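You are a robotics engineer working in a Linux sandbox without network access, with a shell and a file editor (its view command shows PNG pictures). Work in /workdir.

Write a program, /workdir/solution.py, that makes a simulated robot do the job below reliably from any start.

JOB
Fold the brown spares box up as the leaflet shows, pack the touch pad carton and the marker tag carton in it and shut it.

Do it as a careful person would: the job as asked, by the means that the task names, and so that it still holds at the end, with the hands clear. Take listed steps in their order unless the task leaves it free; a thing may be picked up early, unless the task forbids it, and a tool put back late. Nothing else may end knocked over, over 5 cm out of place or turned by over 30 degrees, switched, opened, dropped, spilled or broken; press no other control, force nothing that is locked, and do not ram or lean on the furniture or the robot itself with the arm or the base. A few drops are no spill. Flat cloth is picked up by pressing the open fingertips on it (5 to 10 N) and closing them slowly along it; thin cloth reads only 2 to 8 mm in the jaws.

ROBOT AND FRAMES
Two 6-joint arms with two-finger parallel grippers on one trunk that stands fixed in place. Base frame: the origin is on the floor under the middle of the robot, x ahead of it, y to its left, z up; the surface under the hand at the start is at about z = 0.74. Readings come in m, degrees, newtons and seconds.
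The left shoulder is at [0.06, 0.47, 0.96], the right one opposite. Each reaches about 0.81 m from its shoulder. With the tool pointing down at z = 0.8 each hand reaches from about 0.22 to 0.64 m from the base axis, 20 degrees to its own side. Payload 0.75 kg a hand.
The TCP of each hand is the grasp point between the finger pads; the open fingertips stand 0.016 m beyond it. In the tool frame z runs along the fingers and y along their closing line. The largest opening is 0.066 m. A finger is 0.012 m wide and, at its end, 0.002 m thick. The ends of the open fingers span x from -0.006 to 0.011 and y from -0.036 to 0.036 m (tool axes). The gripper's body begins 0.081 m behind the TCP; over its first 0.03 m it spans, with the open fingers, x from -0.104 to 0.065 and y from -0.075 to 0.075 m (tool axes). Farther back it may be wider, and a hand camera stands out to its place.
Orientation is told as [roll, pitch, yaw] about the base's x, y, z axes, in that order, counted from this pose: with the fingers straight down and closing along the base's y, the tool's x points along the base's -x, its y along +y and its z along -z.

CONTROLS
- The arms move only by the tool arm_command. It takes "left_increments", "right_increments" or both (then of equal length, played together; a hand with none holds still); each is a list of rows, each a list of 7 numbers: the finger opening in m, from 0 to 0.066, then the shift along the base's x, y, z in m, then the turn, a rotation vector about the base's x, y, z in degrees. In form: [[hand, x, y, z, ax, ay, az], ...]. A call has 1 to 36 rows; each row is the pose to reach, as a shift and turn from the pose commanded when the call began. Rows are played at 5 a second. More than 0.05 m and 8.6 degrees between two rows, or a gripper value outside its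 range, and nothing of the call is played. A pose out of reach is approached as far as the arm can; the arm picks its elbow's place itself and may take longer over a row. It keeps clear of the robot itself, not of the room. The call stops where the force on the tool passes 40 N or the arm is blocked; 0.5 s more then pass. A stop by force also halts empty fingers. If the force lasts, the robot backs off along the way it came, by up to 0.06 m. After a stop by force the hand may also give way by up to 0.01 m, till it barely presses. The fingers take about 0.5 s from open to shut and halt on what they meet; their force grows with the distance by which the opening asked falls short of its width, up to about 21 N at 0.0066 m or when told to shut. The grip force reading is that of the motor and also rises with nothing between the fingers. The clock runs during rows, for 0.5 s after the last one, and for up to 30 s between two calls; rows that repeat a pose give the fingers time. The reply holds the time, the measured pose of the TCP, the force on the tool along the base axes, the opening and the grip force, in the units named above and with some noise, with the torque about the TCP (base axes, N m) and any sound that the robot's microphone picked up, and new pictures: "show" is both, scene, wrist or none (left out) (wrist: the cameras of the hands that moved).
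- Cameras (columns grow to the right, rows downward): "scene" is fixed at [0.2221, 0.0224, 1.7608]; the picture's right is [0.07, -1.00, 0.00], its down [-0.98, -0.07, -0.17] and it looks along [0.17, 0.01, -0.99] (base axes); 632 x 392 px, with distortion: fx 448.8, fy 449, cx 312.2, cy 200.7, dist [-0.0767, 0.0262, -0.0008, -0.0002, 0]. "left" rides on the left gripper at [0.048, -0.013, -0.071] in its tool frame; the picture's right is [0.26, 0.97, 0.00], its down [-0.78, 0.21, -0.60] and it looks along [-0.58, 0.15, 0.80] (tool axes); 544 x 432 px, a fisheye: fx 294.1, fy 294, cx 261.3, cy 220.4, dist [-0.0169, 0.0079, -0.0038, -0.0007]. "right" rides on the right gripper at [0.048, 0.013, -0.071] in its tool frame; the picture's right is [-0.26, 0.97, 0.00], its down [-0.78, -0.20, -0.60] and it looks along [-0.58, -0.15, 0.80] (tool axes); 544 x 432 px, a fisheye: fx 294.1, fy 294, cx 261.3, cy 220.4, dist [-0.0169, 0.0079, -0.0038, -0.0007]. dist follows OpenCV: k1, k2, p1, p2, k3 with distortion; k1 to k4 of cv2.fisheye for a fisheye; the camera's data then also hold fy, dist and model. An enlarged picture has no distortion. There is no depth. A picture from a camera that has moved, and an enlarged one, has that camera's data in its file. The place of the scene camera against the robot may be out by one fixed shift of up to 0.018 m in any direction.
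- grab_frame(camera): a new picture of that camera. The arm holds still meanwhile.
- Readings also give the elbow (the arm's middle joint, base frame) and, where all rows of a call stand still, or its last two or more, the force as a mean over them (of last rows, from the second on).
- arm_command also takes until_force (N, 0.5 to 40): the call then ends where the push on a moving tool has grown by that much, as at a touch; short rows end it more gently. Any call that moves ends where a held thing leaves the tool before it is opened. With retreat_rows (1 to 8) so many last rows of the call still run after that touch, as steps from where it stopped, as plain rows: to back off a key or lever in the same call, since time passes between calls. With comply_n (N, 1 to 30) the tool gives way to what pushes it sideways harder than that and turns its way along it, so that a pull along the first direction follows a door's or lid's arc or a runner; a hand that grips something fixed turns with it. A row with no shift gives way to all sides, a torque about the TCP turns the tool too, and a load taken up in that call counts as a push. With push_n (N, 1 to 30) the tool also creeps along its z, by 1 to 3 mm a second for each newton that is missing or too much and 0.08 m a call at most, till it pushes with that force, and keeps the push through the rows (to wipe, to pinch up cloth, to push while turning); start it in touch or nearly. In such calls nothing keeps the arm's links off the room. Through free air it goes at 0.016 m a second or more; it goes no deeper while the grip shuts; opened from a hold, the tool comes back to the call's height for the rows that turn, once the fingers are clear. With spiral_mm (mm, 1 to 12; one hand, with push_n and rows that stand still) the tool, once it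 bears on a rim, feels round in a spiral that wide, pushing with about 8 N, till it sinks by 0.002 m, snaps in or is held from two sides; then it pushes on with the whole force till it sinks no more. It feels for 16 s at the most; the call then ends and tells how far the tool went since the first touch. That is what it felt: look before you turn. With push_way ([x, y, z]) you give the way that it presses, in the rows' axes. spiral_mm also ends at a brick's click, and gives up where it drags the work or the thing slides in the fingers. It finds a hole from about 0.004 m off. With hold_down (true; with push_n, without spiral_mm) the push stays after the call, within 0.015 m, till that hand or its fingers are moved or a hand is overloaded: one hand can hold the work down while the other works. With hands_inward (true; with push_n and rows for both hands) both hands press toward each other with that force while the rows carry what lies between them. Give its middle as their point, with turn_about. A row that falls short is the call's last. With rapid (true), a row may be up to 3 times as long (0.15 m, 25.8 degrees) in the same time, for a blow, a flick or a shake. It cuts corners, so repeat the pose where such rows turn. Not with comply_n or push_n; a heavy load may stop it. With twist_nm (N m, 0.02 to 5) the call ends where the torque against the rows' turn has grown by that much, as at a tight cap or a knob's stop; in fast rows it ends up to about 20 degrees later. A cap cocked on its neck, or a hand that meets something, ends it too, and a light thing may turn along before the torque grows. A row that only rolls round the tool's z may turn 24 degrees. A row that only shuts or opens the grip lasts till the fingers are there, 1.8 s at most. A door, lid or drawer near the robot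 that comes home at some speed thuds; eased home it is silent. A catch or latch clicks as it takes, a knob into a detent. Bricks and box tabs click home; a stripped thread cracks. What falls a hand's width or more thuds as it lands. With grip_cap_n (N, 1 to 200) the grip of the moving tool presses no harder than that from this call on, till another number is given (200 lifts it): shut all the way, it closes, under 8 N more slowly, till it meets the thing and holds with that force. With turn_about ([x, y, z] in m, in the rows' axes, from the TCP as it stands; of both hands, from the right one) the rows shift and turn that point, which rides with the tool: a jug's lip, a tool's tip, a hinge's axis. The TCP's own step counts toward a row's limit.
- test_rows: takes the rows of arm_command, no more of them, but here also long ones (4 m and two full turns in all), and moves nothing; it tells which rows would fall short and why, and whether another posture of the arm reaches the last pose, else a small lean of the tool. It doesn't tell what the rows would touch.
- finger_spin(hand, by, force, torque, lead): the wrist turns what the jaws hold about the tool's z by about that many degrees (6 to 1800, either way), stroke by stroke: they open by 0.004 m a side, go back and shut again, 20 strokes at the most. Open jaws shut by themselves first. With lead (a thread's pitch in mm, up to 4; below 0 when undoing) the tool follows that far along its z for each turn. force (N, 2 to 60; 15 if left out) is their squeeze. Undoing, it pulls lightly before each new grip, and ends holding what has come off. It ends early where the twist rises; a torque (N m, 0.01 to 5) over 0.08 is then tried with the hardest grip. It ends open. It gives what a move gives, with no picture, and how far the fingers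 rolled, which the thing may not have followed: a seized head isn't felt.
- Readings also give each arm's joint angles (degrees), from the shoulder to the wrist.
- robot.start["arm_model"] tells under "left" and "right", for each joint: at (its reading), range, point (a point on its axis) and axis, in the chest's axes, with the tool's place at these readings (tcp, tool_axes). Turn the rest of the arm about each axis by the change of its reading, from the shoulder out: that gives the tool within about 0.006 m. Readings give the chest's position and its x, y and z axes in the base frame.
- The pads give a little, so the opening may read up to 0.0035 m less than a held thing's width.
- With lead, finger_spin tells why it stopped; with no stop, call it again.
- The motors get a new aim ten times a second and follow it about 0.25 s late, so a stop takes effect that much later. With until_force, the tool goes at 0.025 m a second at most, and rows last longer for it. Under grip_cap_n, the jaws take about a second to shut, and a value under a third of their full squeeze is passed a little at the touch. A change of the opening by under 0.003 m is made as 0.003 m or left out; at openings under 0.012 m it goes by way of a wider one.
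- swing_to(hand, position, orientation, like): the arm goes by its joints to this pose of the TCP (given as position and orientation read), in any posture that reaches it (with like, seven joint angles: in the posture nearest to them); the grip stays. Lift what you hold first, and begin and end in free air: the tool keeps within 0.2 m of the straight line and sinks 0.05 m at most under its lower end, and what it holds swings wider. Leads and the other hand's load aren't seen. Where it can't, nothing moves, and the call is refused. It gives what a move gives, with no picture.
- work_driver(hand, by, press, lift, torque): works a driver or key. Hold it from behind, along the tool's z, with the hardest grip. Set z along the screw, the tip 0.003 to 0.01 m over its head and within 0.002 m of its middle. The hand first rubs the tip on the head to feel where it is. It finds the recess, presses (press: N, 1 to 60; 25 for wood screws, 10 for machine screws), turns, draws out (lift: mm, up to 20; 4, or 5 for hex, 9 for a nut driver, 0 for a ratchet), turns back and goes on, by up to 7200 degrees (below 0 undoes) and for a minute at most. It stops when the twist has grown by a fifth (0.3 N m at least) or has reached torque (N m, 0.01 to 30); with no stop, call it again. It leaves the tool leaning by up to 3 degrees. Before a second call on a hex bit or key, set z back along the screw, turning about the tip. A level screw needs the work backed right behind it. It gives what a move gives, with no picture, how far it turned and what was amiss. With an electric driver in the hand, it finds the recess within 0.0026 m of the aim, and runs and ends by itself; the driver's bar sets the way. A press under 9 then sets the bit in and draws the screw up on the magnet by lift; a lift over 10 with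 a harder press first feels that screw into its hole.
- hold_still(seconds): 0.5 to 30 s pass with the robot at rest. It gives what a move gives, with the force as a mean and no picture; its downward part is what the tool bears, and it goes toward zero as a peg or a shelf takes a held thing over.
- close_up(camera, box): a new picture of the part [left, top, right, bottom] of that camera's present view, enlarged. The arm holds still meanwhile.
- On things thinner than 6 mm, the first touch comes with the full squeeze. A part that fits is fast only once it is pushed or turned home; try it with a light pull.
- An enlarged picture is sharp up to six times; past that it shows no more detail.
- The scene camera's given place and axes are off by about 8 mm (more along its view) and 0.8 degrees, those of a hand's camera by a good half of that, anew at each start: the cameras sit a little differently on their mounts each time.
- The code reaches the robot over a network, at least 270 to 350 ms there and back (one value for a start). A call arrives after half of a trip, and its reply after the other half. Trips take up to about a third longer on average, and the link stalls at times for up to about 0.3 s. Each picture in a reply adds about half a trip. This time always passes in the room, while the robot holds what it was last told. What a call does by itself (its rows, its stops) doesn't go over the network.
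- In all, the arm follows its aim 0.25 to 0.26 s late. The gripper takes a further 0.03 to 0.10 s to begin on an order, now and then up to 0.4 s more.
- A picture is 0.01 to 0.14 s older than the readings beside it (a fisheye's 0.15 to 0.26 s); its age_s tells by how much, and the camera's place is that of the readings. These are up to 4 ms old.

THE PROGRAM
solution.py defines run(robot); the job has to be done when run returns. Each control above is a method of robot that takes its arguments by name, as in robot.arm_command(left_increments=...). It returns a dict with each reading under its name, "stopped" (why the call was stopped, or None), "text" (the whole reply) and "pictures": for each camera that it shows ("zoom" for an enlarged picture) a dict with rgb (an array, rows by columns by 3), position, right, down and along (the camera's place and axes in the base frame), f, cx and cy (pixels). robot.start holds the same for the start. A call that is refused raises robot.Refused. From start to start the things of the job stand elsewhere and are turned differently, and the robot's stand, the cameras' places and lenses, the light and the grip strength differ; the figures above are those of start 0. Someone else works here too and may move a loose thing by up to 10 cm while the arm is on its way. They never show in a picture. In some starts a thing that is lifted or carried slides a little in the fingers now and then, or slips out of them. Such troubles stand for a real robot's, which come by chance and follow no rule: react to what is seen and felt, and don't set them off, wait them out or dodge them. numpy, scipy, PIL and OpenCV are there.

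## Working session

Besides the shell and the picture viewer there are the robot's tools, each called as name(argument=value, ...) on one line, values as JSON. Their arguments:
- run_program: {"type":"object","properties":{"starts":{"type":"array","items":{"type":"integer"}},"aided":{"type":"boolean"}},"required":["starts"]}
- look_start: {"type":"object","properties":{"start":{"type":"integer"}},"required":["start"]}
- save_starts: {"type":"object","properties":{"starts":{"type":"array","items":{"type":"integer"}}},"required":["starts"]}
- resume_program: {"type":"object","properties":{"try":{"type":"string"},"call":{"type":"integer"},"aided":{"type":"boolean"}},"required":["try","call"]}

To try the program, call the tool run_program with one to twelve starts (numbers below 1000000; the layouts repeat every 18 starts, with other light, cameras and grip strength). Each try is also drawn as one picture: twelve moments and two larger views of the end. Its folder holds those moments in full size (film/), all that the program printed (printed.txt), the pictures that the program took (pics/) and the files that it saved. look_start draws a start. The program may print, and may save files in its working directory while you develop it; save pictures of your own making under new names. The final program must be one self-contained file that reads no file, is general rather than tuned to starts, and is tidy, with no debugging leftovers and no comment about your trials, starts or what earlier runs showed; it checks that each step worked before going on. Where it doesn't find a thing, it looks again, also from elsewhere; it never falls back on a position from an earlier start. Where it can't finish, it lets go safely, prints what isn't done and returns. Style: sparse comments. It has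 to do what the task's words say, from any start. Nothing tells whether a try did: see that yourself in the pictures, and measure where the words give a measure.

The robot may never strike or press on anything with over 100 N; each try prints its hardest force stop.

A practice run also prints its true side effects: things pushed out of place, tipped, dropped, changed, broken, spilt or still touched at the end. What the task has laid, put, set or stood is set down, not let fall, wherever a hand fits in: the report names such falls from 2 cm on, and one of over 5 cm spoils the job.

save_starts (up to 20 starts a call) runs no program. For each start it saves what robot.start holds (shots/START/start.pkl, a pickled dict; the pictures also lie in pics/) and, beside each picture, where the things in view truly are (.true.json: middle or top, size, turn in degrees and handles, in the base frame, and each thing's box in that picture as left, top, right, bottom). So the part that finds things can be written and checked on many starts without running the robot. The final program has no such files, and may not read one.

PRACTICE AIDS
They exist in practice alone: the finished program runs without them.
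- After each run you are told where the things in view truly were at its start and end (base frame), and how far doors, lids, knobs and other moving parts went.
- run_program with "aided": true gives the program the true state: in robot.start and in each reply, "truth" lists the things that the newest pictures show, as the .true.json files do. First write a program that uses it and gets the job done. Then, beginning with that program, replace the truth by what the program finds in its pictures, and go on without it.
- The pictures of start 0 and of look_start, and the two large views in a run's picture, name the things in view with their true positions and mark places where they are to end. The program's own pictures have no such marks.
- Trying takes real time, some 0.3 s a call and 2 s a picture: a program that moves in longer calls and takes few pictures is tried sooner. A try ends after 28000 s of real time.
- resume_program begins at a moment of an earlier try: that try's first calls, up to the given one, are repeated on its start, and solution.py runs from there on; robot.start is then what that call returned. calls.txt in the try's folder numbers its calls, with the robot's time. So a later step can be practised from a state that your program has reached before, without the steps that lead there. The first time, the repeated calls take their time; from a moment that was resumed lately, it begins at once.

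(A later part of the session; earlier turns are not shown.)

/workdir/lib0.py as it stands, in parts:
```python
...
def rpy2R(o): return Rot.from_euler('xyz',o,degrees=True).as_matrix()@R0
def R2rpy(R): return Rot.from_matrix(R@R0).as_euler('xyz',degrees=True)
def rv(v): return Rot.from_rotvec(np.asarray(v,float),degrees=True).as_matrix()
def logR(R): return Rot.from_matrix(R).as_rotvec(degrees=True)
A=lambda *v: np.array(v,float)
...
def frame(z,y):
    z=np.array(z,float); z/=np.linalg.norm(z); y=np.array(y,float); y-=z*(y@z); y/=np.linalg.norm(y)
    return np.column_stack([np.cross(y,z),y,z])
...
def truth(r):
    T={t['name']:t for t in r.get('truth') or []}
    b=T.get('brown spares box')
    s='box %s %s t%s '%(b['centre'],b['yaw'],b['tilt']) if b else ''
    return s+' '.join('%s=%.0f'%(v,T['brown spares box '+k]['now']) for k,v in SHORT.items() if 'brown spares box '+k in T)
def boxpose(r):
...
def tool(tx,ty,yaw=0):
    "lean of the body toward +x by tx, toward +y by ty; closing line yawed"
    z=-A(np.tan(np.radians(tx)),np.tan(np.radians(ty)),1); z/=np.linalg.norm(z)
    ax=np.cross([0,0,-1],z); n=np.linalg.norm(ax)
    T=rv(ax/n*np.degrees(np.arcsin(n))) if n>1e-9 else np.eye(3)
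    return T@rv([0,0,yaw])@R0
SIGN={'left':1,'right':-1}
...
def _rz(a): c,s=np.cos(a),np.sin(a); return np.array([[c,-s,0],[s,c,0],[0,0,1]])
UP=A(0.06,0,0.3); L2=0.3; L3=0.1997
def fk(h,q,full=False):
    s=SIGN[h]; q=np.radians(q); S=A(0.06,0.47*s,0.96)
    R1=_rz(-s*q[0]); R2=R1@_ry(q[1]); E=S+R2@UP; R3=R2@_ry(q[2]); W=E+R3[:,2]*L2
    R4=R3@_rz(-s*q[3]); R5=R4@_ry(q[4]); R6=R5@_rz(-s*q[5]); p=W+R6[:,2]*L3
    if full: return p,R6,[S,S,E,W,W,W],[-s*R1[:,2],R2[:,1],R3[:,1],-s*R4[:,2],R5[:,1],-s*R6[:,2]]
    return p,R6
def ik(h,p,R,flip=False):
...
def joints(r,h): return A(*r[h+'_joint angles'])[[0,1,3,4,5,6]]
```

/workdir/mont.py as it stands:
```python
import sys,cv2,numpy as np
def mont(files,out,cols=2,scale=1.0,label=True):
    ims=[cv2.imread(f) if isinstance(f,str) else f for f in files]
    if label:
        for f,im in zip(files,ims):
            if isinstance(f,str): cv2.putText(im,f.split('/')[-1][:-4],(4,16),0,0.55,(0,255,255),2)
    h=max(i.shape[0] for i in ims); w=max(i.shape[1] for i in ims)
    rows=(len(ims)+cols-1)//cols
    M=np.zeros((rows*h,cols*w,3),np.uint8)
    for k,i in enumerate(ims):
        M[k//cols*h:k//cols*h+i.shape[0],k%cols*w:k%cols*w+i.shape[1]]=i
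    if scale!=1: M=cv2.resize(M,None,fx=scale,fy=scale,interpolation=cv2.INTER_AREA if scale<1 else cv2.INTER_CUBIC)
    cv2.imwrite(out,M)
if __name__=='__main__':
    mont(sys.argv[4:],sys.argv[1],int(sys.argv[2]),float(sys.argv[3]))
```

View /workdir/v/a.png

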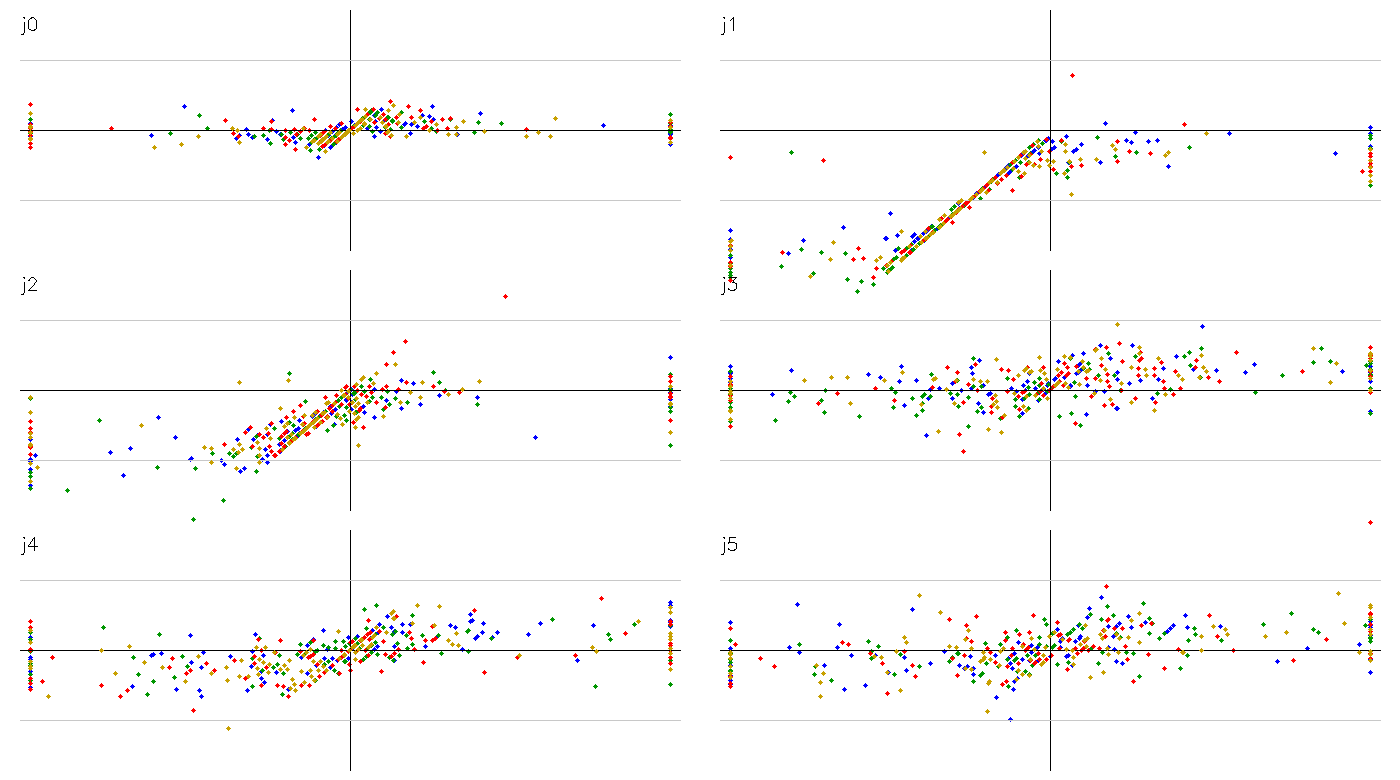

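```bash
cd /workdir; sed -i 's/UP=A(0.06,0,0.3)/UP=A(0.05955,0,0.3)/' lib0.py
cat > vis0.py <<'EOF'
import cv2
from scipy.optimize import least_squares
from scipy.ndimage import map_coordinates
HALF=np.array([(66,352.3),(77,312.8),(83,312.8),(83,305),(122,290),(122,188.5),(110,168),(101,157.5),(95,151.5),(88,147.5),(83,146),(83,139.7),(86.7,139.7),(90,143),(122.5,143),(133,124),(133,88.2),(134.8,88.2),(134.8,-88.2),(133,-88.2),(133,-130),(122.5,-148.5),(90,-148.5),(88,-140.5),(83.5,-140.5),(81,-193),(65,-193),(62,-196),(33,-196),(30,-193)])/1e3
OUT=np.vstack([HALF,HALF[::-1]*[-1,1]])
def outline(step=0.006):
    P,N=[],[]
    polys=[OUT]+[np.array([(29.5,-83),(29.5,-88),(66.5,-88),(66.5,-83)])/1e3+[d,0] for d in (0,-0.096)]
    for poly in polys:
      for a,b in zip(poly,np.roll(poly,-1,0)):
        L=np.linalg.norm(b-a)
        if L<0.009: continue
        n=max(1,int((L-0.006)/step)); t=(b-a)/L
        for f in (np.arange(n)+.5)/n: P.append(a+t*(0.003+(L-0.006)*f)); N.append([-t[1],t[0]])
    return np.c_[np.array(P),np.zeros(len(P))],np.c_[np.array(N),np.zeros(len(P))]
def camR(c): return np.column_stack([c['right'],c['down'],c['along']])
def proj(c,X):
    x,y,z=X[...,0],X[...,1],X[...,2]
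    if c.get('model')=='fisheye':
        r=np.hypot(x,y)+1e-12; t=np.arctan2(r,z); k=c['dist']; s=t*(1+t*t*(k[0]+t*t*(k[1]+t*t*(k[2]+t*t*k[3]))))/r; a,b=x*s,y*s
    else:
        z=np.maximum(z,1e-3); a,b=x/z,y/z
        if c.get('model')=='radial':
            k=c['dist']; r=np.minimum(a*a+b*b,2); s=1+r*(k[0]+r*(k[1]+r*k[4])); a,b=a*s+2*k[2]*a*b+k[3]*(r+2*a*a),b*s+k[2]*(r+2*b*b)+2*k[3]*a*b
    return np.stack([c['cx']+c['f']*a,c['cy']+c.get('fy',c['f'])*b],-1)
def fit_flat(c,Rc,pc,o,B,draw=False,ranges=(40,25,12,6,4,4)):
    im=c['rgb'].astype('f'); I=im.sum(2); S=cv2.GaussianBlur((im[...,0]-im[...,2])/(I+20),(0,0),0.8)
    dark=cv2.dilate((cv2.blur(I,(3,3))<0.42*np.percentile(I,75)).astype('u1'),np.ones((5,5)))
    P,N=outline(); P=o+P@B.T; N=N@B.T
    for w in ranges:
        X=P+np.where(((pc-P)*N).sum(1)>0,0,0.003)[:,None]*[0,0,1]
        u=proj(c,(X-pc)@Rc); T=np.cross(N,[0,0,1]); t=proj(c,(X+T*1e-3-pc)@Rc)-u; n=np.c_[-t[:,1],t[:,0]]; n/=np.linalg.norm(n,axis=1)[:,None]
        n*=np.sign(((proj(c,(X+N*1e-3-pc)@Rc)-u)*n).sum(1))[:,None]
        d=np.arange(-w-2,w+2.01,0.5); U=u[:,None]+n[:,None]*d[:,None]
        pr=map_coordinates(S,[U[...,1],U[...,0]],order=1); dk=map_coordinates(dark,[U[...,1],U[...,0]],order=0,cval=1)
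        g=(pr[:,:-6]-pr[:,6:])*(dk[:,:-6]==0)*(dk[:,6:]==0)*(dk[:,3:-3]==0)
        k=np.clip(g.argmax(1),1,g.shape[1]-2); i=np.arange(len(k)); g0,g1,g2=g[i,k-1],g[i,k],g[i,k+1]
        off=d[3:-3][k]+0.25*np.clip((g0-g2)/(g0-2*g1+g2-1e-9),-1,1); ok=(g1>0.05)&(g0>0)&(g2>0)
        if ok.sum()<15: return Rc,pc,0,9,None
        tgt=u+n*off[:,None]
        def res(x): return np.r_[((proj(c,(X[ok]-pc-x[:3]*1e-3)@(rv(x[3:])@Rc))-tgt[ok])*n[ok]).sum(1),x[:3]*0.03*w/4,x[3:]*0.1*w/4]
        s=least_squares(res,np.zeros(6),loss='cauchy',f_scale=w/6); pc=pc+s.x[:3]*1e-3; Rc=rv(s.x[3:])@Rc
    e=np.abs(s.fun[:-6]); v=None
    if draw:
        v=cv2.cvtColor(c['rgb'],cv2.COLOR_RGB2BGR)
        for a,k in zip(proj(c,(X-pc)@Rc),ok): cv2.circle(v,(int(a[0]),int(a[1])),1,(0,255,0) if k else (0,0,255),-1)
    return Rc,pc,(e<1).sum(),np.median(e),v
EOF
cat > cal0.py <<'EOF'
from lib0 import *
exec(open('vis0.py').read())
import pickle,sys; from mont import mont
run,st=sys.argv[1],int(sys.argv[2])
x,y,a=json.load(open('true_pose.json'))[st]; o=A(x,y,0.74); B=rv([0,0,a])
log=pickle.load(open(f'runs/{run}/log.pkl','rb')); V=[]; out=[]
for k,(h,_,_,r) in enumerate(log):
    if k%7!=6: continue
    if st==9 and r['truth'][0]['centre'][0]<0.415: o=A(0.412,0.003,0.74)
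    c=r['pictures'][h]; Rc,pc,n,e,v=fit_flat(c,camR(c),c['position'],o,B,True)
    if v is None: continue
    V.append(v); p=A(*r[h+'_position']); R=rpy2R(r[h+'_orientation']); D=Rc@camR(c).T; pt=pc+D@(p-c['position'])
    print(h[0],n,'%.2f'%e,'dp',np.round((pt-p)*1e3,1),'tool',np.round(R.T@(pt-p)*1e3,1),'drot',np.round(logR(D),1),'tool',np.round(R.T@logR(D),1),np.round(joints(r,h)))
    out.append((h,joints(r,h),n,e,pc,Rc,c['position'],camR(c),p,R,joints(log[k-1][3],h)))
pickle.dump(out,open(f'cal{st}.pkl','wb'))
mont(V[:6]+V[-6:],'v/a.png',4,0.7)
EOF
rm -f v/a.png; python3 cal0.py 005_start0 0
```

```text
l 53 0.11 dp [ 1.   2.3 -2.8] tool [-0.4  3.7  0.8] drot [-0.1 -0.  -1.4] tool [0.2 0.9 1.1] [ 29.  31. 102.  56.  42. -22.]
l 77 0.08 dp [-2.  -3.   4.8] tool [ 1.1 -5.1 -2.9] drot [ 1.6  0.4 -0.4] tool [-1.5  0.7  0.4] [ 22.  20. 112.  44.  37. -15.]
l 90 0.12 dp [-1.9 -0.2  0.3] tool [ 0.3 -1.9 -0.3] drot [ 1.3  0.  -0.5] tool [-0.3  1.2  0.5] [ 35.  24. 101.  11.  50. -44.]
l 46 0.07 dp [ 1.5 -0.1 -0.7] tool [-0.8  0.8  1.2] drot [ 1.3 -0.6 -0.5] tool [-1.1  0.5  0.9] [ 51.  29.  98. -26.  41.  18.]
l 84 0.10 dp [-1.2 -0.2  0.3] tool [-0.3 -1.2  0.2] drot [ 1.1  0.1 -0.7] tool [0.3 1.2 0.2] [ 35.  29.  93.  28.  69. -74.]
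l 95 0.11 dp [-3.7  0.2  2.2] tool [-0.4 -4.2 -1. ] drot [ 0.7  0.  -0.6] tool [0.2 0.9 0.3] [ 14.  22. 108.  42.  63. -94.]
l 75 0.10 dp [-2.4  0.8  0.7] tool [ 0.3 -2.6 -0.6] drot [ 0.8  0.1 -0.7] tool [0.5 0.8 0.4] [ 25.  27. 108.  40.  50. -97.]
l 65 0.12 dp [-0.8  2.  -0. ] tool [ 1.8 -1.1  0.1] drot [ 1.1 -0.1 -0.5] tool [0.1 1.2 0.2] [ 44.  36.  88.  17.  66. -65.]
l 70 0.09 dp [-0.2  1.1 -0.6] tool [ 1.2 -0.3  0.5] drot [ 1.3 -0.4 -0.5] tool [-0.3  1.2  0.8] [ 51.  23. 107.  -9.  38. -32.]
l 76 0.13 dp [ 0.8  1.4 -0.7] tool [0.6 1.4 0.8] drot [ 1.2 -0.5 -0.6] tool [-1.1  0.6  0.7] [54. 30. 90. -5. 58.  5.]
l 93 0.11 dp [-2.4 -0.4  0.7] tool [ 1.9 -1.6 -0.4] drot [ 0.6  0.  -0.8] tool [-0.4  0.6  0.7] [ 23.   8. 136.  55.  35. -45.]
l 81 0.20 dp [-0.3 -1.   0.9] tool [ 0.6 -1.3  0.1] drot [ 0.4  0.4 -0.7] tool [-0.6  0.6  0.2] [ 10.  32. 103.  43.  74. -10.]
l 99 0.08 dp [-1.8 -0.5  1.4] tool [-0.5 -2.3 -0.4] drot [ 0.7  0.3 -0.6] tool [0.3 0.9 0.1] [ 16.  32.  90.  38.  71. -78.]
l 61 0.06 dp [-2.7  1.1 -1.7] tool [ 0.5 -3.3  0.2] drot [ 0.9 -0.2 -0.7] tool [0.4 0.6 0.9] [  40.   20.  114.   45.   21. -110.]
r 52 0.09 dp [-3.7  1.8  1.2] tool [-0.4  4.  -1.5] drot [-1.  -1.9  1.9] tool [ 1.4 -0.2 -2.5] [ 46.  42.  69.  -0.  50. -17.]
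r 79 0.11 dp [-2.1  3.4  0.3] tool [ 1.6  3.6 -0.4] drot [-0.9 -1.1  2.4] tool [-0.2 -0.6 -2.8] [ 63.  32.  95. -30.  34.  80.]
r 35 0.19 dp [-2.5  3.2  0.3] tool [ 0.9  3.9 -0.6] drot [-1.1 -1.6  2.1] tool [ 0.7 -1.  -2.5] [ 50.  37.  81. -14.  43.  36.]
r 89 0.15 dp [-0.8  2.2 -1.1] tool [-1.4  2.   0.8] drot [-0.4 -0.9  2.1] tool [ 1.3 -0.3 -1.9] [51. 50. 56. -4. 84. -0.]
r 93 0.11 dp [-1.1  1.6 -0.8] tool [-1.2  1.5  0.8] drot [-0.5 -0.9  2.2] tool [ 1.2  0.2 -2.1] [ 55.  48.  69.   1.  68. -16.]
r 18 0.13 dp [-3.9  5.3  2.2] tool [-1.2  5.8 -3.6] drot [-2.3 -2.6  1.6] tool [ 3.  -1.  -2.1] [ 50.  54.  50. -18.  66.  15.]
r 90 0.14 dp [-1.8 -0.  -0.5] tool [ 1.7 -0.5  0.4] drot [-1.1 -1.5  1.6] tool [ 1.1 -0.4 -2.2] [32. 33. 98. 49. 42.  3.]
r 134 0.12 dp [-2.4 -0.2 -1.7] tool [0.5 1.7 2.4] drot [-0.1 -1.4  1.9] tool [ 0.9  0.9 -2. ] [ 40.  46.  71.  24.  72. -64.]
r 108 0.12 dp [-1.8  0.7 -1.2] tool [1.5 0.6 1.6] drot [-0.6 -1.9  1.9] tool [ 1.1 -0.2 -2.5] [47. 40. 87. 43. 42. -6.]
r 133 0.09 dp [-1.8  1.2 -0.4] tool [-0.9  2.   0.4] drot [-0.5 -1.1  2.3] tool [ 1.   0.3 -2.3] [ 52.  31.  88.   2.  58. -29.]
r 94 0.08 dp [ 1.4  2.  -2.6] tool [-2.2  0.8  2.7] drot [-0.3 -1.1  1.4] tool [ 0.8 -0.4 -1.6] [39. 61. 41. 37. 76. 39.]
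r 116 0.12 dp [-3.7 -1.5 -2.7] tool [2.6 3.3 2.4] drot [-0.3 -2.   1.3] tool [ 0.5  1.2 -2.1] [ 44.  38.  84.  54.  61. -89.]
r 32 0.07 dp [-0.8  2.8 -1.7] tool [0.1 2.7 2. ] drot [-0.9 -2.   2.3] tool [ 0.9 -1.3 -2.8] [49. 37. 94. -4. 33. 29.]
r 107 0.12 dp [-3.6  3.  -0.3] tool [-1.6  4.3 -0.5] drot [-0.8 -1.1  2.4] tool [ 0.4 -0.4 -2.8] [ 58.  29. 102. -29.  27.  12.]
```

View /workdir/v/a.png

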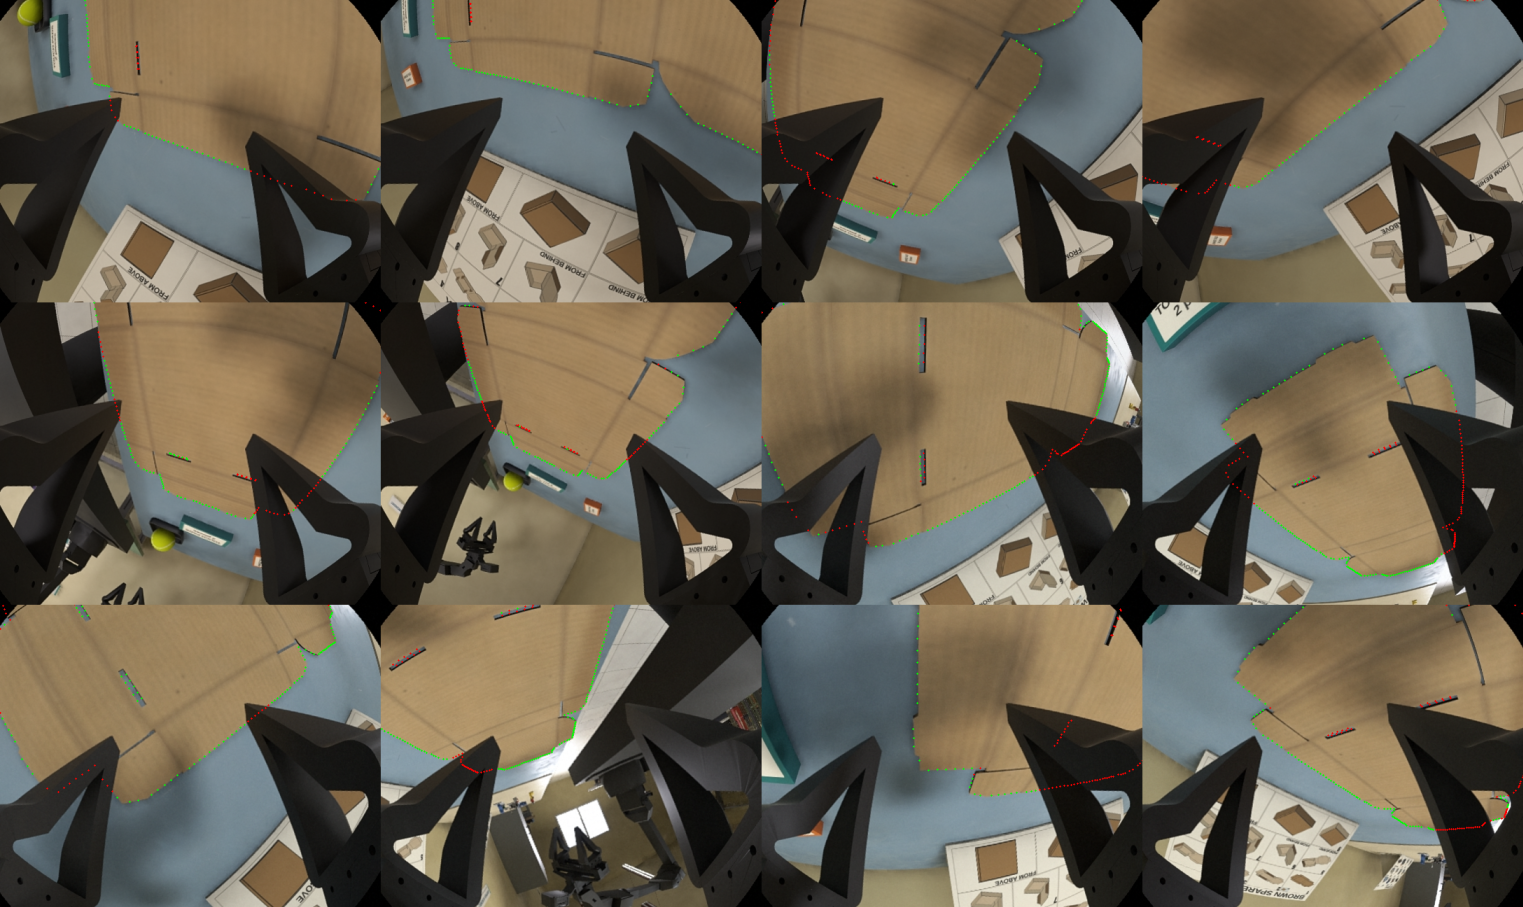

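```bash
cd /workdir; python3 cal0.py 005_start9 9 >/dev/null; cat > cal1.py <<'EOF'
from lib0 import *
import pickle,sys
from scipy.optimize import least_squares
def grav(h,q):
    p,R,O,Z=fk(h,q,True); S,E,W=O[0],O[2],O[3]
    ms=[(0.8,(S+E)/2,2),(0.75,(E+W)/2,3),(0.85,W+R[:,2]*0.09-R[:,0]*0.012,6)]
    return A(*[sum(np.cross(c-O[j],[0,0,-9.81*m])@Z[j] for m,c,n in ms if j<n) for j in range(6)])
for st in (0,9):
  D=pickle.load(open(f'cal{st}.pkl','rb'))
  for h in SIGN:
    L=[d for d in D if d[0]==h and d[2]>45]
    for mode in (0,1,2):
      def res(x):
        r=[]
        for _,q,n,e,pc,Rc,pc0,Rc0,p,R,qp in L:
            q=ik(h,p,R); g=grav(h,q)
            qt=q+x[:6]+(mode>0)*g*x[12:18]+(mode>1)*np.tanh(g/0.03)*x[18:24]
            pt,Rt=fk(h,qt); m=R.T@(pc0-p)+x[6:9]*1e-3; M=rv(x[9:12])@R.T@Rc0
            pp=pt+Rt@m; RR=Rt@M
            t=Rc0.T@(p-pc0)
            r+=[*((pp+RR@t-pc-Rc@t)*1e3),*(logR(RR@Rc.T)*3)]
        return np.r_[r,x[:6]*0.2,x[6:9]*0.1,x[9:12]*0.7,x[12:18]*0.3,x[18:]*0.5]
      s=least_squares(res,np.zeros(24),loss='soft_l1')
      r=s.fun[:6*len(L)].reshape(-1,6)
      print(st,h,len(L),'off',s.x[:6].round(2),'mount',s.x[6:12].round(1),'flex',s.x[12:18].round(2),'bl',s.x[18:].round(2),'res mm',r[:,:3].std(0).round(2),'deg',(r[:,3:].std(0)/3).round(2))
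EOF
python3 cal1.py
```

```text
0 left 14 off [-0.07  0.05 -0.02 -0.67  0.5  -0.23] mount [-2.1 -1.8 -0.3 -0.2  0.3 -0. ] flex [0. 0. 0. 0. 0. 0.] bl [0. 0. 0. 0. 0. 0.] res mm [0.9  1.31 1.63] deg [0.32 0.19 0.23]
0 left 14 off [ 0.02 -0.38  0.23 -1.08  0.29 -0.05] mount [-1.3 -2.  -0.7 -0.   0.4 -0. ] flex [ 0.    0.07 -0.1  -1.76  0.26 -0.67] bl [0. 0. 0. 0. 0. 0.] res mm [0.85 1.16 1.56] deg [0.32 0.14 0.22]
0 left 14 off [ 0.   -0.39  0.31 -1.14  0.29 -0.03] mount [-1.4 -2.2 -0.7  0.   0.4 -0. ] flex [ 0.    0.08 -0.15 -2.04 -0.8  -0.42] bl [ 0.   -0.06  0.05  0.05  0.24 -0.03] res mm [0.72 1.14 1.52] deg [0.33 0.14 0.25]
0 right 11 off [ 0.37 -0.1   0.44 -1.02 -0.68 -1.3 ] mount [-0.9  2.1 -0.5  0.2  0.1 -0.1] flex [0. 0. 0. 0. 0. 0.] bl [0. 0. 0. 0. 0. 0.] res mm [0.6  0.23 0.6 ] deg [0.09 0.21 0.08]
0 right 11 off [ 0.37 -0.27  0.79 -1.06 -0.69 -1.27] mount [-0.8  2.2 -0.6  0.2  0.1 -0.1] flex [-0.    0.02 -0.11 -0.15  0.24 -0.09] bl [0. 0. 0. 0. 0. 0.] res mm [0.59 0.24 0.58] deg [0.08 0.21 0.08]
0 right 11 off [ 0.38 -0.24  0.7  -1.07 -0.69 -1.27] mount [-0.8  2.2 -0.6  0.2  0.1 -0.1] flex [-0.    0.03 -0.12 -0.15  0.37  0.14] bl [ 0.   -0.04  0.11 -0.   -0.03 -0.03] res mm [0.58 0.23 0.58] deg [0.08 0.22 0.08]
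9 left 13 off [-0.    0.71 -0.45 -1.47  1.1   1.6 ] mount [-3.4 -0.1 -1.7 -0.5 -0.  -0.2] flex [0. 0. 0. 0. 0. 0.] bl [0. 0. 0. 0. 0. 0.] res mm [1.31 1.94 2.08] deg [0.39 1.19 0.35]
9 left 13 off [ 0.02  1.36 -1.23 -1.61  0.98  1.53] mount [-2.6 -0.3 -2.3 -0.5  0.2 -0.2] flex [-0.   -0.07  0.21 -1.14 -0.67  1.9 ] bl [0. 0. 0. 0. 0. 0.] res mm [1.17 1.73 2.09] deg [0.4 1.2 0.4]
9 left 13 off [-0.01  0.91 -0.9  -1.63  1.13  1.37] mount [-2.  -0.3 -1.2 -0.5  0.2 -0.2] flex [ 0.   -0.04  0.11 -2.14 -1.23 -0.19] bl [-0.    0.14 -0.14  0.42  0.19  0.6 ] res mm [1.31 1.71 2.06] deg [0.41 1.08 0.3 ]
9 right 11 off [-0.66  0.3  -0.52  1.22  1.08 -4.53] mount [-3.4 -3.8  3.5 -0.2 -0.4 -0.2] flex [0. 0. 0. 0. 0. 0.] bl [0. 0. 0. 0. 0. 0.] res mm [0.52 0.55 0.43] deg [0.1  0.18 0.08]
9 right 11 off [-0.65  0.57 -0.87  1.17  1.06 -4.54] mount [-3.2 -3.8  3.  -0.2 -0.3 -0.2] flex [-0.   -0.02  0.09 -0.48 -0.62  0.99] bl [0. 0. 0. 0. 0. 0.] res mm [0.5  0.56 0.4 ] deg [0.09 0.16 0.04]
9 right 11 off [-0.65  0.52 -0.79  1.19  1.08 -4.57] mount [-3.2 -3.8  3.1 -0.2 -0.3 -0.2] flex [-0.   -0.03  0.1  -0.11 -0.65  0.31] bl [ 0.    0.08 -0.12 -0.11 -0.01  0.11] res mm [0.5 0.5 0.4] deg [0.09 0.17 0.04]
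```

```bash
cd /workdir
cat > sysid3.py <<'EOF'
from lib0 import *
import pickle
for run in ['005_start0','005_start9']:
  log=pickle.load(open(f'runs/{run}/log.pkl','rb'))
  for h in SIGN:
    L=[l for l in log if l[0]==h]
    qc=np.array([ik(h,l[1],l[2]) for l in L]); qj=np.array([joints(l[3],h) for l in L])
    T=[];G=[]
    for l,q in zip(L,qj):
        p,R,O,Z=fk(h,q,True); F=A(*l[3][h+'_contact_force']); M=A(*l[3][h+'_moment']); S,E,W=O[0],O[2],O[3]
        T.append([(np.cross(p-O[j],F)+M)@Z[j] for j in range(6)])
        ms=[(0.8,(S+E)/2,2),(0.75,(E+W)/2,3),(0.85,W+R[:,2]*0.09-R[:,0]*0.012,6)]
        G.append([sum(np.cross(c-O[j],[0,0,-9.81*m])@Z[j] for m,c,n in ms if j<n) for j in range(6)])
    T=np.array(T);G=np.array(G); s=''
    for j in range(6):
        X=np.c_[(qj-qc)[:,j],G[:,j]+1e-9]; c=np.linalg.lstsq(X,T[:,j],rcond=None)[0]
        s+=' j%d k=%.2f g=%.2f r=%.2f |'%(j,c[0],c[1] if j else 0,(X@c-T[:,j]).std())
    print(h,s)
    for j in (1,2,4):
        d=np.r_[0,np.diff(qj[:,j])]; e=(qj-qc)[:,j]
        for sg in (1,-1):
            m=sg*d>0.15; c=np.polyfit(G[m,j],e[m],1); print('    j',j,sg,m.sum(),'G %.2f..%.2f'%(G[m,j].min(),G[m,j].max()),'e/G pct',np.percentile(e[m]/G[m,j],[10,50,90]).round(2),c.round(2),end='')
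        print()
EOF
python3 sysid3.py
```

```text
left  j0 k=0.05 g=0.00 r=0.58 | j1 k=1.27 g=-0.10 r=0.67 | j2 k=3.79 g=-0.56 r=1.10 | j3 k=0.20 g=0.04 r=0.25 | j4 k=-0.55 g=0.86 r=1.06 | j5 k=0.06 g=0.10 r=0.06 |
    j 1 1 25 G 4.35..7.32 e/G pct [0.01 0.04 0.06] [0.03 0.01]    j 1 -1 16 G 4.38..6.91 e/G pct [0.24 0.26 0.3 ] [-0.04  1.7 ]
    j 2 1 23 G 2.47..3.31 e/G pct [-0.03  0.06  0.14] [ 0.39 -0.93]    j 2 -1 30 G 2.56..3.32 e/G pct [0.17 0.28 0.39] [0.21 0.19]
    j 4 1 36 G -0.33..0.24 e/G pct [-1.72  1.09 11.19] [ 0.28 -0.25]    j 4 -1 41 G -0.32..0.26 e/G pct [-2.29  0.47  4.96] [0.25 0.17]
right  j0 k=1.30 g=0.00 r=0.61 | j1 k=1.03 g=-0.09 r=1.08 | j2 k=3.71 g=-0.57 r=1.74 | j3 k=0.43 g=-0.22 r=0.22 | j4 k=0.45 g=-0.56 r=1.67 | j5 k=0.04 g=-0.29 r=0.06 |
    j 1 1 16 G 7.53..9.22 e/G pct [0.01 0.04 0.07] [ 0.26 -1.87]    j 1 -1 16 G 7.00..8.45 e/G pct [0.24 0.25 0.27] [ 0.3  -0.47]
    j 2 1 32 G 3.00..3.72 e/G pct [-0.    0.06  0.14] [-0.13  0.62]    j 2 -1 23 G 3.02..3.71 e/G pct [0.06 0.23 0.35] [0.19 0.1 ]
    j 4 1 37 G -0.16..0.32 e/G pct [-2.72  0.22  2.31] [ 0.37 -0.11]    j 4 -1 41 G -0.16..0.35 e/G pct [-3.89  0.26  4.22] [0.14 0.07]
left  j0 k=1.56 g=0.00 r=0.76 | j1 k=1.76 g=-0.20 r=1.35 | j2 k=3.90 g=-0.32 r=1.98 | j3 k=0.18 g=0.05 r=0.25 | j4 k=2.01 g=-0.08 r=1.57 | j5 k=0.06 g=-0.47 r=0.06 |
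    j 1 1 22 G 7.12..9.22 e/G pct [0.02 0.06 0.07] [ 0.2  -1.21]    j 1 -1 13 G 6.65..8.81 e/G pct [0.05 0.25 0.26] [-0.59  5.8 ]
    j 2 1 26 G 2.72..3.61 e/G pct [-0.03  0.02  0.11] [ 0.17 -0.48]    j 2 -1 24 G 2.80..3.70 e/G pct [0.09 0.19 0.24] [-0.05  0.77]
    j 4 1 34 G -0.24..0.35 e/G pct [-5.92 -0.05  2.77] [-0.09 -0.03]    j 4 -1 39 G -0.24..0.35 e/G pct [-2.04  0.87  6.88] [0.25 0.18]
right  j0 k=0.07 g=0.00 r=0.64 | j1 k=1.15 g=-0.10 r=0.95 | j2 k=2.98 g=-0.29 r=1.68 | j3 k=0.26 g=-0.20 r=0.21 | j4 k=0.76 g=1.62 r=1.40 | j5 k=0.01 g=0.14 r=0.05 |
    j 1 1 27 G 6.65..9.36 e/G pct [0.03 0.05 0.07] [ 0.11 -0.46]    j 1 -1 12 G 6.89..7.91 e/G pct [0.21 0.24 0.26] [-0.4   4.56]
    j 2 1 28 G 2.75..3.71 e/G pct [-0.03  0.06  0.15] [ 0.17 -0.32]    j 2 -1 30 G 2.79..3.72 e/G pct [0.08 0.23 0.32] [-0.29  1.65]
    j 4 1 25 G -0.18..0.37 e/G pct [-1.8  -0.2   3.57] [ 0.24 -0.21]    j 4 -1 44 G -0.23..0.39 e/G pct [-4.69 -0.08  5.93] [0.16 0.22]
```

```bash
cd /workdir; cat > fing0.py <<'EOF'
from lib0 import *
exec(open('vis0.py').read())
import pickle
from mont import mont
MT={(0,'left'):[-2.1,-1.8,-0.3,-0.2,0.3,0],(0,'right'):[-0.9,2.1,-0.5,0.2,0.1,-0.1],(9,'right'):[-3.4,-3.8,3.5,-0.2,-0.4,-0.2]}
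V=[]
for (st,h),m in list(MT.items())[1:]:
    log=pickle.load(open(f'runs/005_start{st}/log.pkl','rb'))
    L=[l[3] for k,l in enumerate(log) if k%7==6 and l[0]==h]
    im=np.mean([(r['pictures'][h]['rgb']/255.)**0.5 for r in L],0); im=(np.clip(im*1.5-0.2,0,1)*255).astype('u1')
    r=L[0]; c=r['pictures'][h]; p=A(*r[h+'_position']); R=rpy2R(r[h+'_orientation'])
    pc=R.T@(c['position']-p)+A(*m[:3])*1e-3; Rc=rv(m[3:])@R.T@camR(c)
    print(R.T@(c['position']-p),R.T@camR(c))
    s=2.5; v=cv2.resize(im[110:400],None,fx=s,fy=s,interpolation=cv2.INTER_CUBIC)
    for sg in (1,-1):
        F=A((-3.5,33,16),(8.5,33,16),(8.5,35,16),(-3.5,35,16),(-24,37,-52),(28,37,-48),(28,60,-48),(-24,60,-52))*[1,sg,1]/1e3
        u=(proj(c,(F-pc)@Rc)-[0,110]+.5)*s
        for a,b in [(0,1),(1,2),(2,3),(3,0),(0,4),(1,5),(2,6),(3,7)]: cv2.line(v,tuple(u[a].astype(int)),tuple(u[b].astype(int)),(0,0,255),1,cv2.LINE_AA)
    V.append(v)
mont(V,'v/a.png',1,0.9)
EOF
rm -f v/a.png; python3 fing0.py
```

```text
[ 0.0479  0.0117 -0.0706] [[-0.2541 -0.7755 -0.5778]
 [ 0.9672 -0.2045 -0.1511]
 [-0.0009 -0.5973  0.802 ]]
[ 0.0479  0.0118 -0.0706] [[-0.2548 -0.776  -0.577 ]
 [ 0.967  -0.2048 -0.1517]
 [-0.0004 -0.5965  0.8025]]
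```

View /workdir/v/a.png

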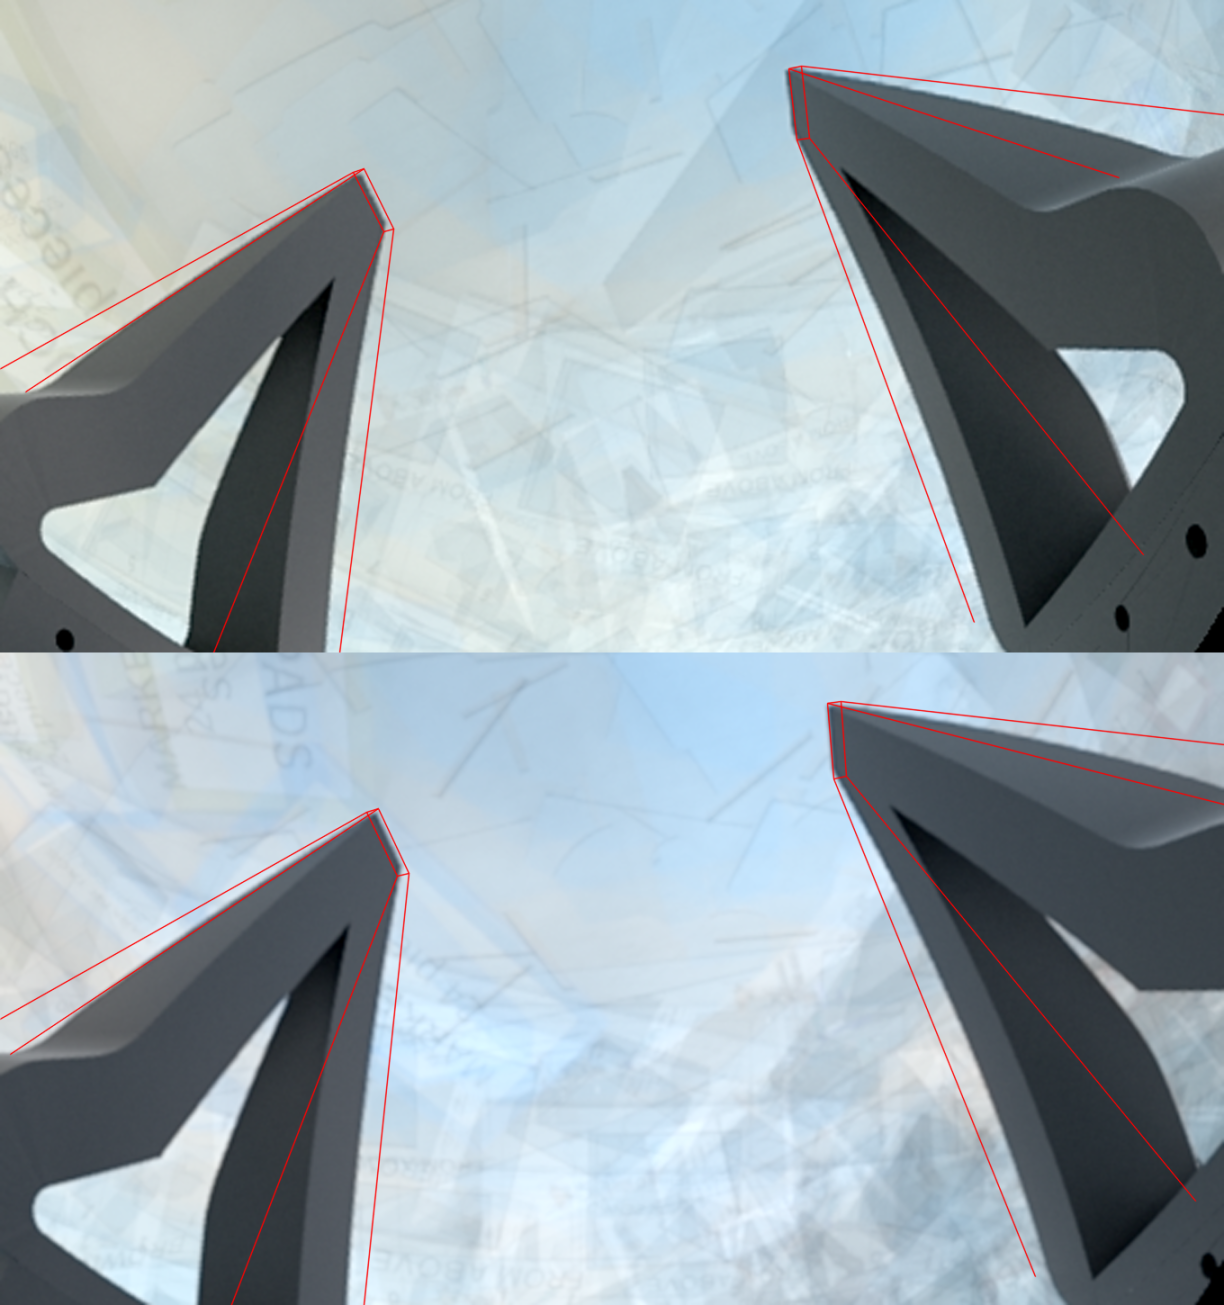

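```bash
cd /workdir
cat > ctl0.py <<'EOF'
def grav(h,q):
    p,R,O,Z=fk(h,q,True); S,E,W=O[0],O[2],O[3]
    ms=[(0.8,(S+E)/2,2),(0.75,(E+W)/2,3),(0.85,W+R[:,2]*0.09-R[:,0]*0.012,6)]
    return A(*[sum(np.cross(c-O[j],[0,0,-9.81*m])@Z[j] for m,c,n in ms if j<n) for j in range(6)])
class W:
    "tool point loc at world point p, with orientation R and opening o"
    def __init__(s,p,R,o,loc=(0.0025,0,0.016),step=0.02,wait=0): s.p,s.R,s.o,s.loc,s.step,s.wait=np.array(p,float),R,o,np.array(loc,float),step,wait
    def tcp(s): return s.p-s.R@s.loc
class Ctl:
    def __init__(s,robot,dq,state=None):
        s.robot=robot; s.r=robot.start; s.dq={h:np.array(v,float) for h,v in dq.items()}
        s.cmd={}; s.des={}; s.sg={h:np.zeros(6) for h in SIGN}
        if state: s.cmd,s.des,s.sg=state
    def q(s,h): return ik(h,A(*s.r[h+'_position']),rpy2R(s.r[h+'_orientation']))
    def pose(s,h): return fk(h,s.q(h)+s.dq[h])
    def lag(s,h,q,sg):
        G=grav(h,q)
        return G*A(0,0.15,0.15,0.2,0.25,0)-sg*(np.abs(G)*A(0,0.105,0.10,0,0,0)+A(0.1,0,0,0.12,0.17,0.12))
    def swing(s,h,w):
        q=ik(h,w.tcp(),w.R)-s.dq[h]; p,R=fk(h,q-s.lag(h,q,0))
        s.r=s.robot.swing_to(hand=h,position=list(map(float,p)),orientation=list(map(float,R2rpy(R))),like=[float(v) for v in np.insert(q,2,0)])
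        s.cmd[h]=(p,R); s.des[h]=W(w.p,w.R,s.r[h+'_opening'],w.loc)
    def go(s,show=None,**way):
        n=max(len(w) for w in way.values()); cur=dict(s.des); seq={h:[] for h in way}
        for i in range(n):
            tg={h:w[min(i,len(w)-1)] for h,w in way.items()}; m=1; d={}
            for h,t in tg.items():
                p0=cur[h].tcp()+cur[h].R@t.loc; d[h]=(p0,logR(t.R@cur[h].R.T))
                m=max(m,int(np.ceil(max(np.linalg.norm(t.p-p0)/t.step,np.linalg.norm(d[h][1])/5))))
            for h,t in tg.items():
                p0,a=d[h]
                for f in list(np.arange(1,m+1)/m)+[1]*max(x.wait for x in tg.values()):
                    seq[h].append(W(p0+(t.p-p0)*f,rv(a*f)@cur[h].R,min(max(cur[h].o+(t.o-cur[h].o)*f,0),0.066),t.loc))
            cur.update(tg)
        rows={}
        for h in way:
            ref=s.q(h); rows[h]=[]
            for w in seq[h]:
                q=ik(h,w.tcp(),w.R)
                assert q is not None and q[1]<69.5,('reach',h,w.p,q)
                q=q-s.dq[h]; d=q-ref; mv=np.abs(d)>0.06; s.sg[h]=np.where(mv,np.sign(d),s.sg[h]); ref=np.where(mv,q,ref)
                rows[h].append((*fk(h,q-s.lag(h,q,s.sg[h])),w.o))
        N=len(rows[h])
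        for a in range(0,N,36):
            args={}
            for h in way:
                p0,R0_=s.cmd[h]; part=rows[h][a:a+36]
                args[h+'_increments']=[[float(o),*map(float,p-p0),*map(float,logR(R@R0_.T))] for p,R,o in part]
                s.cmd[h]=part[-1][:2]
            if show and a+36>=N: args['show']=show
            s.r=s.robot.arm_command(**args)
            if s.r['stopped']: print('STOPPED',s.r['stopped']); raise SystemExit
        s.des=cur
        if 'sound' in s.r['text'] or 'hear' in s.r['text']: print([l for l in s.r['text'].split('\n') if 'sound' in l or 'hear' in l])
    def rep(s,tag,B=np.eye(3),hands=('left','right')):
        t=tag+' t%.0f'%s.r['time']
        for h in hands:
            p,R=s.pose(h); w=s.des[h]
            t+=' %s e%s F%s'%(h[0].upper(),np.round((p+R@w.loc-w.p)@B*1e3,1),np.round(A(*s.r[h+'_contact_force'])@B).astype(int))
        print(t,'|',truth(s.r).replace('=-0','=0'))
DQ0={'left':[-.07,.05,-.02,-.67,.5,-.23],'right':[.37,-.1,.44,-1.02,-.68,-1.3]}
def tipcorner(R,o,want):
    "lowest corner of the finger that lies farthest along want"
    sg=np.sign(R[:,1]@want); C=[A(x,sg*(o/2+y),0.016) for x in(-0.0035,0.0085) for y in(0,0.002)]
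    lo=min(C,key=lambda c:(R@c)[2]); loc=A(lo[0],sg*o/2,0.016)
    return loc+R.T@A(0,0,(R@(lo-loc))[2])
EOF
sed -i "s/return s+' '.join('%s=%.0f'%(v,T\['brown spares box '+k\]\['now'\]) for k,v in SHORT.items() if 'brown spares box '+k in T)/return s+' '.join('%s=%.0f'%(v,T['brown spares box '+k]['now']) for k,v in SHORT.items() if 'brown spares box '+k in T and abs(T['brown spares box '+k]['now'])>0.8)/" lib0.py
cat > e4.py <<'EOF'
def run(robot):
    g=Ctl(robot,DQ0); o=A(0.3532,0.09,0.74); B=rv([0,0,7.14])
    def P(tip,R,op,loc=(0.0025,0,0.016),**k): return W(o+B@A(*tip)/1e3,B@R,op,loc,**k)
    RH=tool(-12,-25,0+90-25); RH=frame(tool(0,-28,0)[:,2],[-1,0,0])
    RF=frame(tool(12,22)[:,2],[1,0,0]); loc=tipcorner(RF,0.066,A(1,0,0)); lh=tipcorner(RH,0.066,A(1,0,0))*[1,0,1]
    g.swing('left',P((145,40,120),RF,0.066,loc)); g.swing('right',P((0,-20,100),RH,0.066,lh))
    g.go(left=[P((143,20,15),RF,0.066,loc)],right=[P((0,-20,15),RH,0.066,lh)]); g.rep('pre',B)
    g.go(left=[P((143,20,0),RF,0.066,loc,step=0.004)],right=[P((0,-20,0),RH,0.066,lh,step=0.004)],show='both'); g.rep('down',B)
    g.go(left=[P((136,20,0),RF,0.066,loc,step=0.002)]); g.rep('136',B)
    g.go(left=[P((131,20,0),RF,0.066,loc,step=0.002)],show='wrist'); g.rep('131',B)
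    def arc(a,r): return P((86.5+r*np.cos(np.radians(a)),20,1+r*np.sin(np.radians(a))),RF,0.066,loc,step=0.003)
    for a in (10,20,30,45,60):
        g.go(left=[arc(a-5,44),arc(a,44)],show='wrist'); g.rep('a%g'%a,B)
    g.go(left=[P((145,20,40),RF,0.066,loc)],show='wrist'); g.rep('rel',B)
    for k in range(3):
        g.r=robot.hold_still(seconds=5); g.rep('wait',B)
    g.go(left=[P((145,20,10),RF,0.066,loc),P((125,20,8),RF,0.066,loc,step=0.004),P((110,20,20),RF,0.066,loc,step=0.004)],show='wrist'); g.rep('under',B)
    for x in (90,80,70):
        g.go(left=[P((x,20,32),RF,0.066,loc,step=0.004)],show='wrist'); g.rep('x%g'%x,B)
        g.go(left=[P((130,20,32),RF,0.066,loc)]); g.rep('  rel',B)
    for k in range(3):
        g.r=robot.hold_still(seconds=10); g.rep('wait',B)
EOF
cat lib0.py ctl0.py e4.py > solution.py
```

```text
(no output)
```

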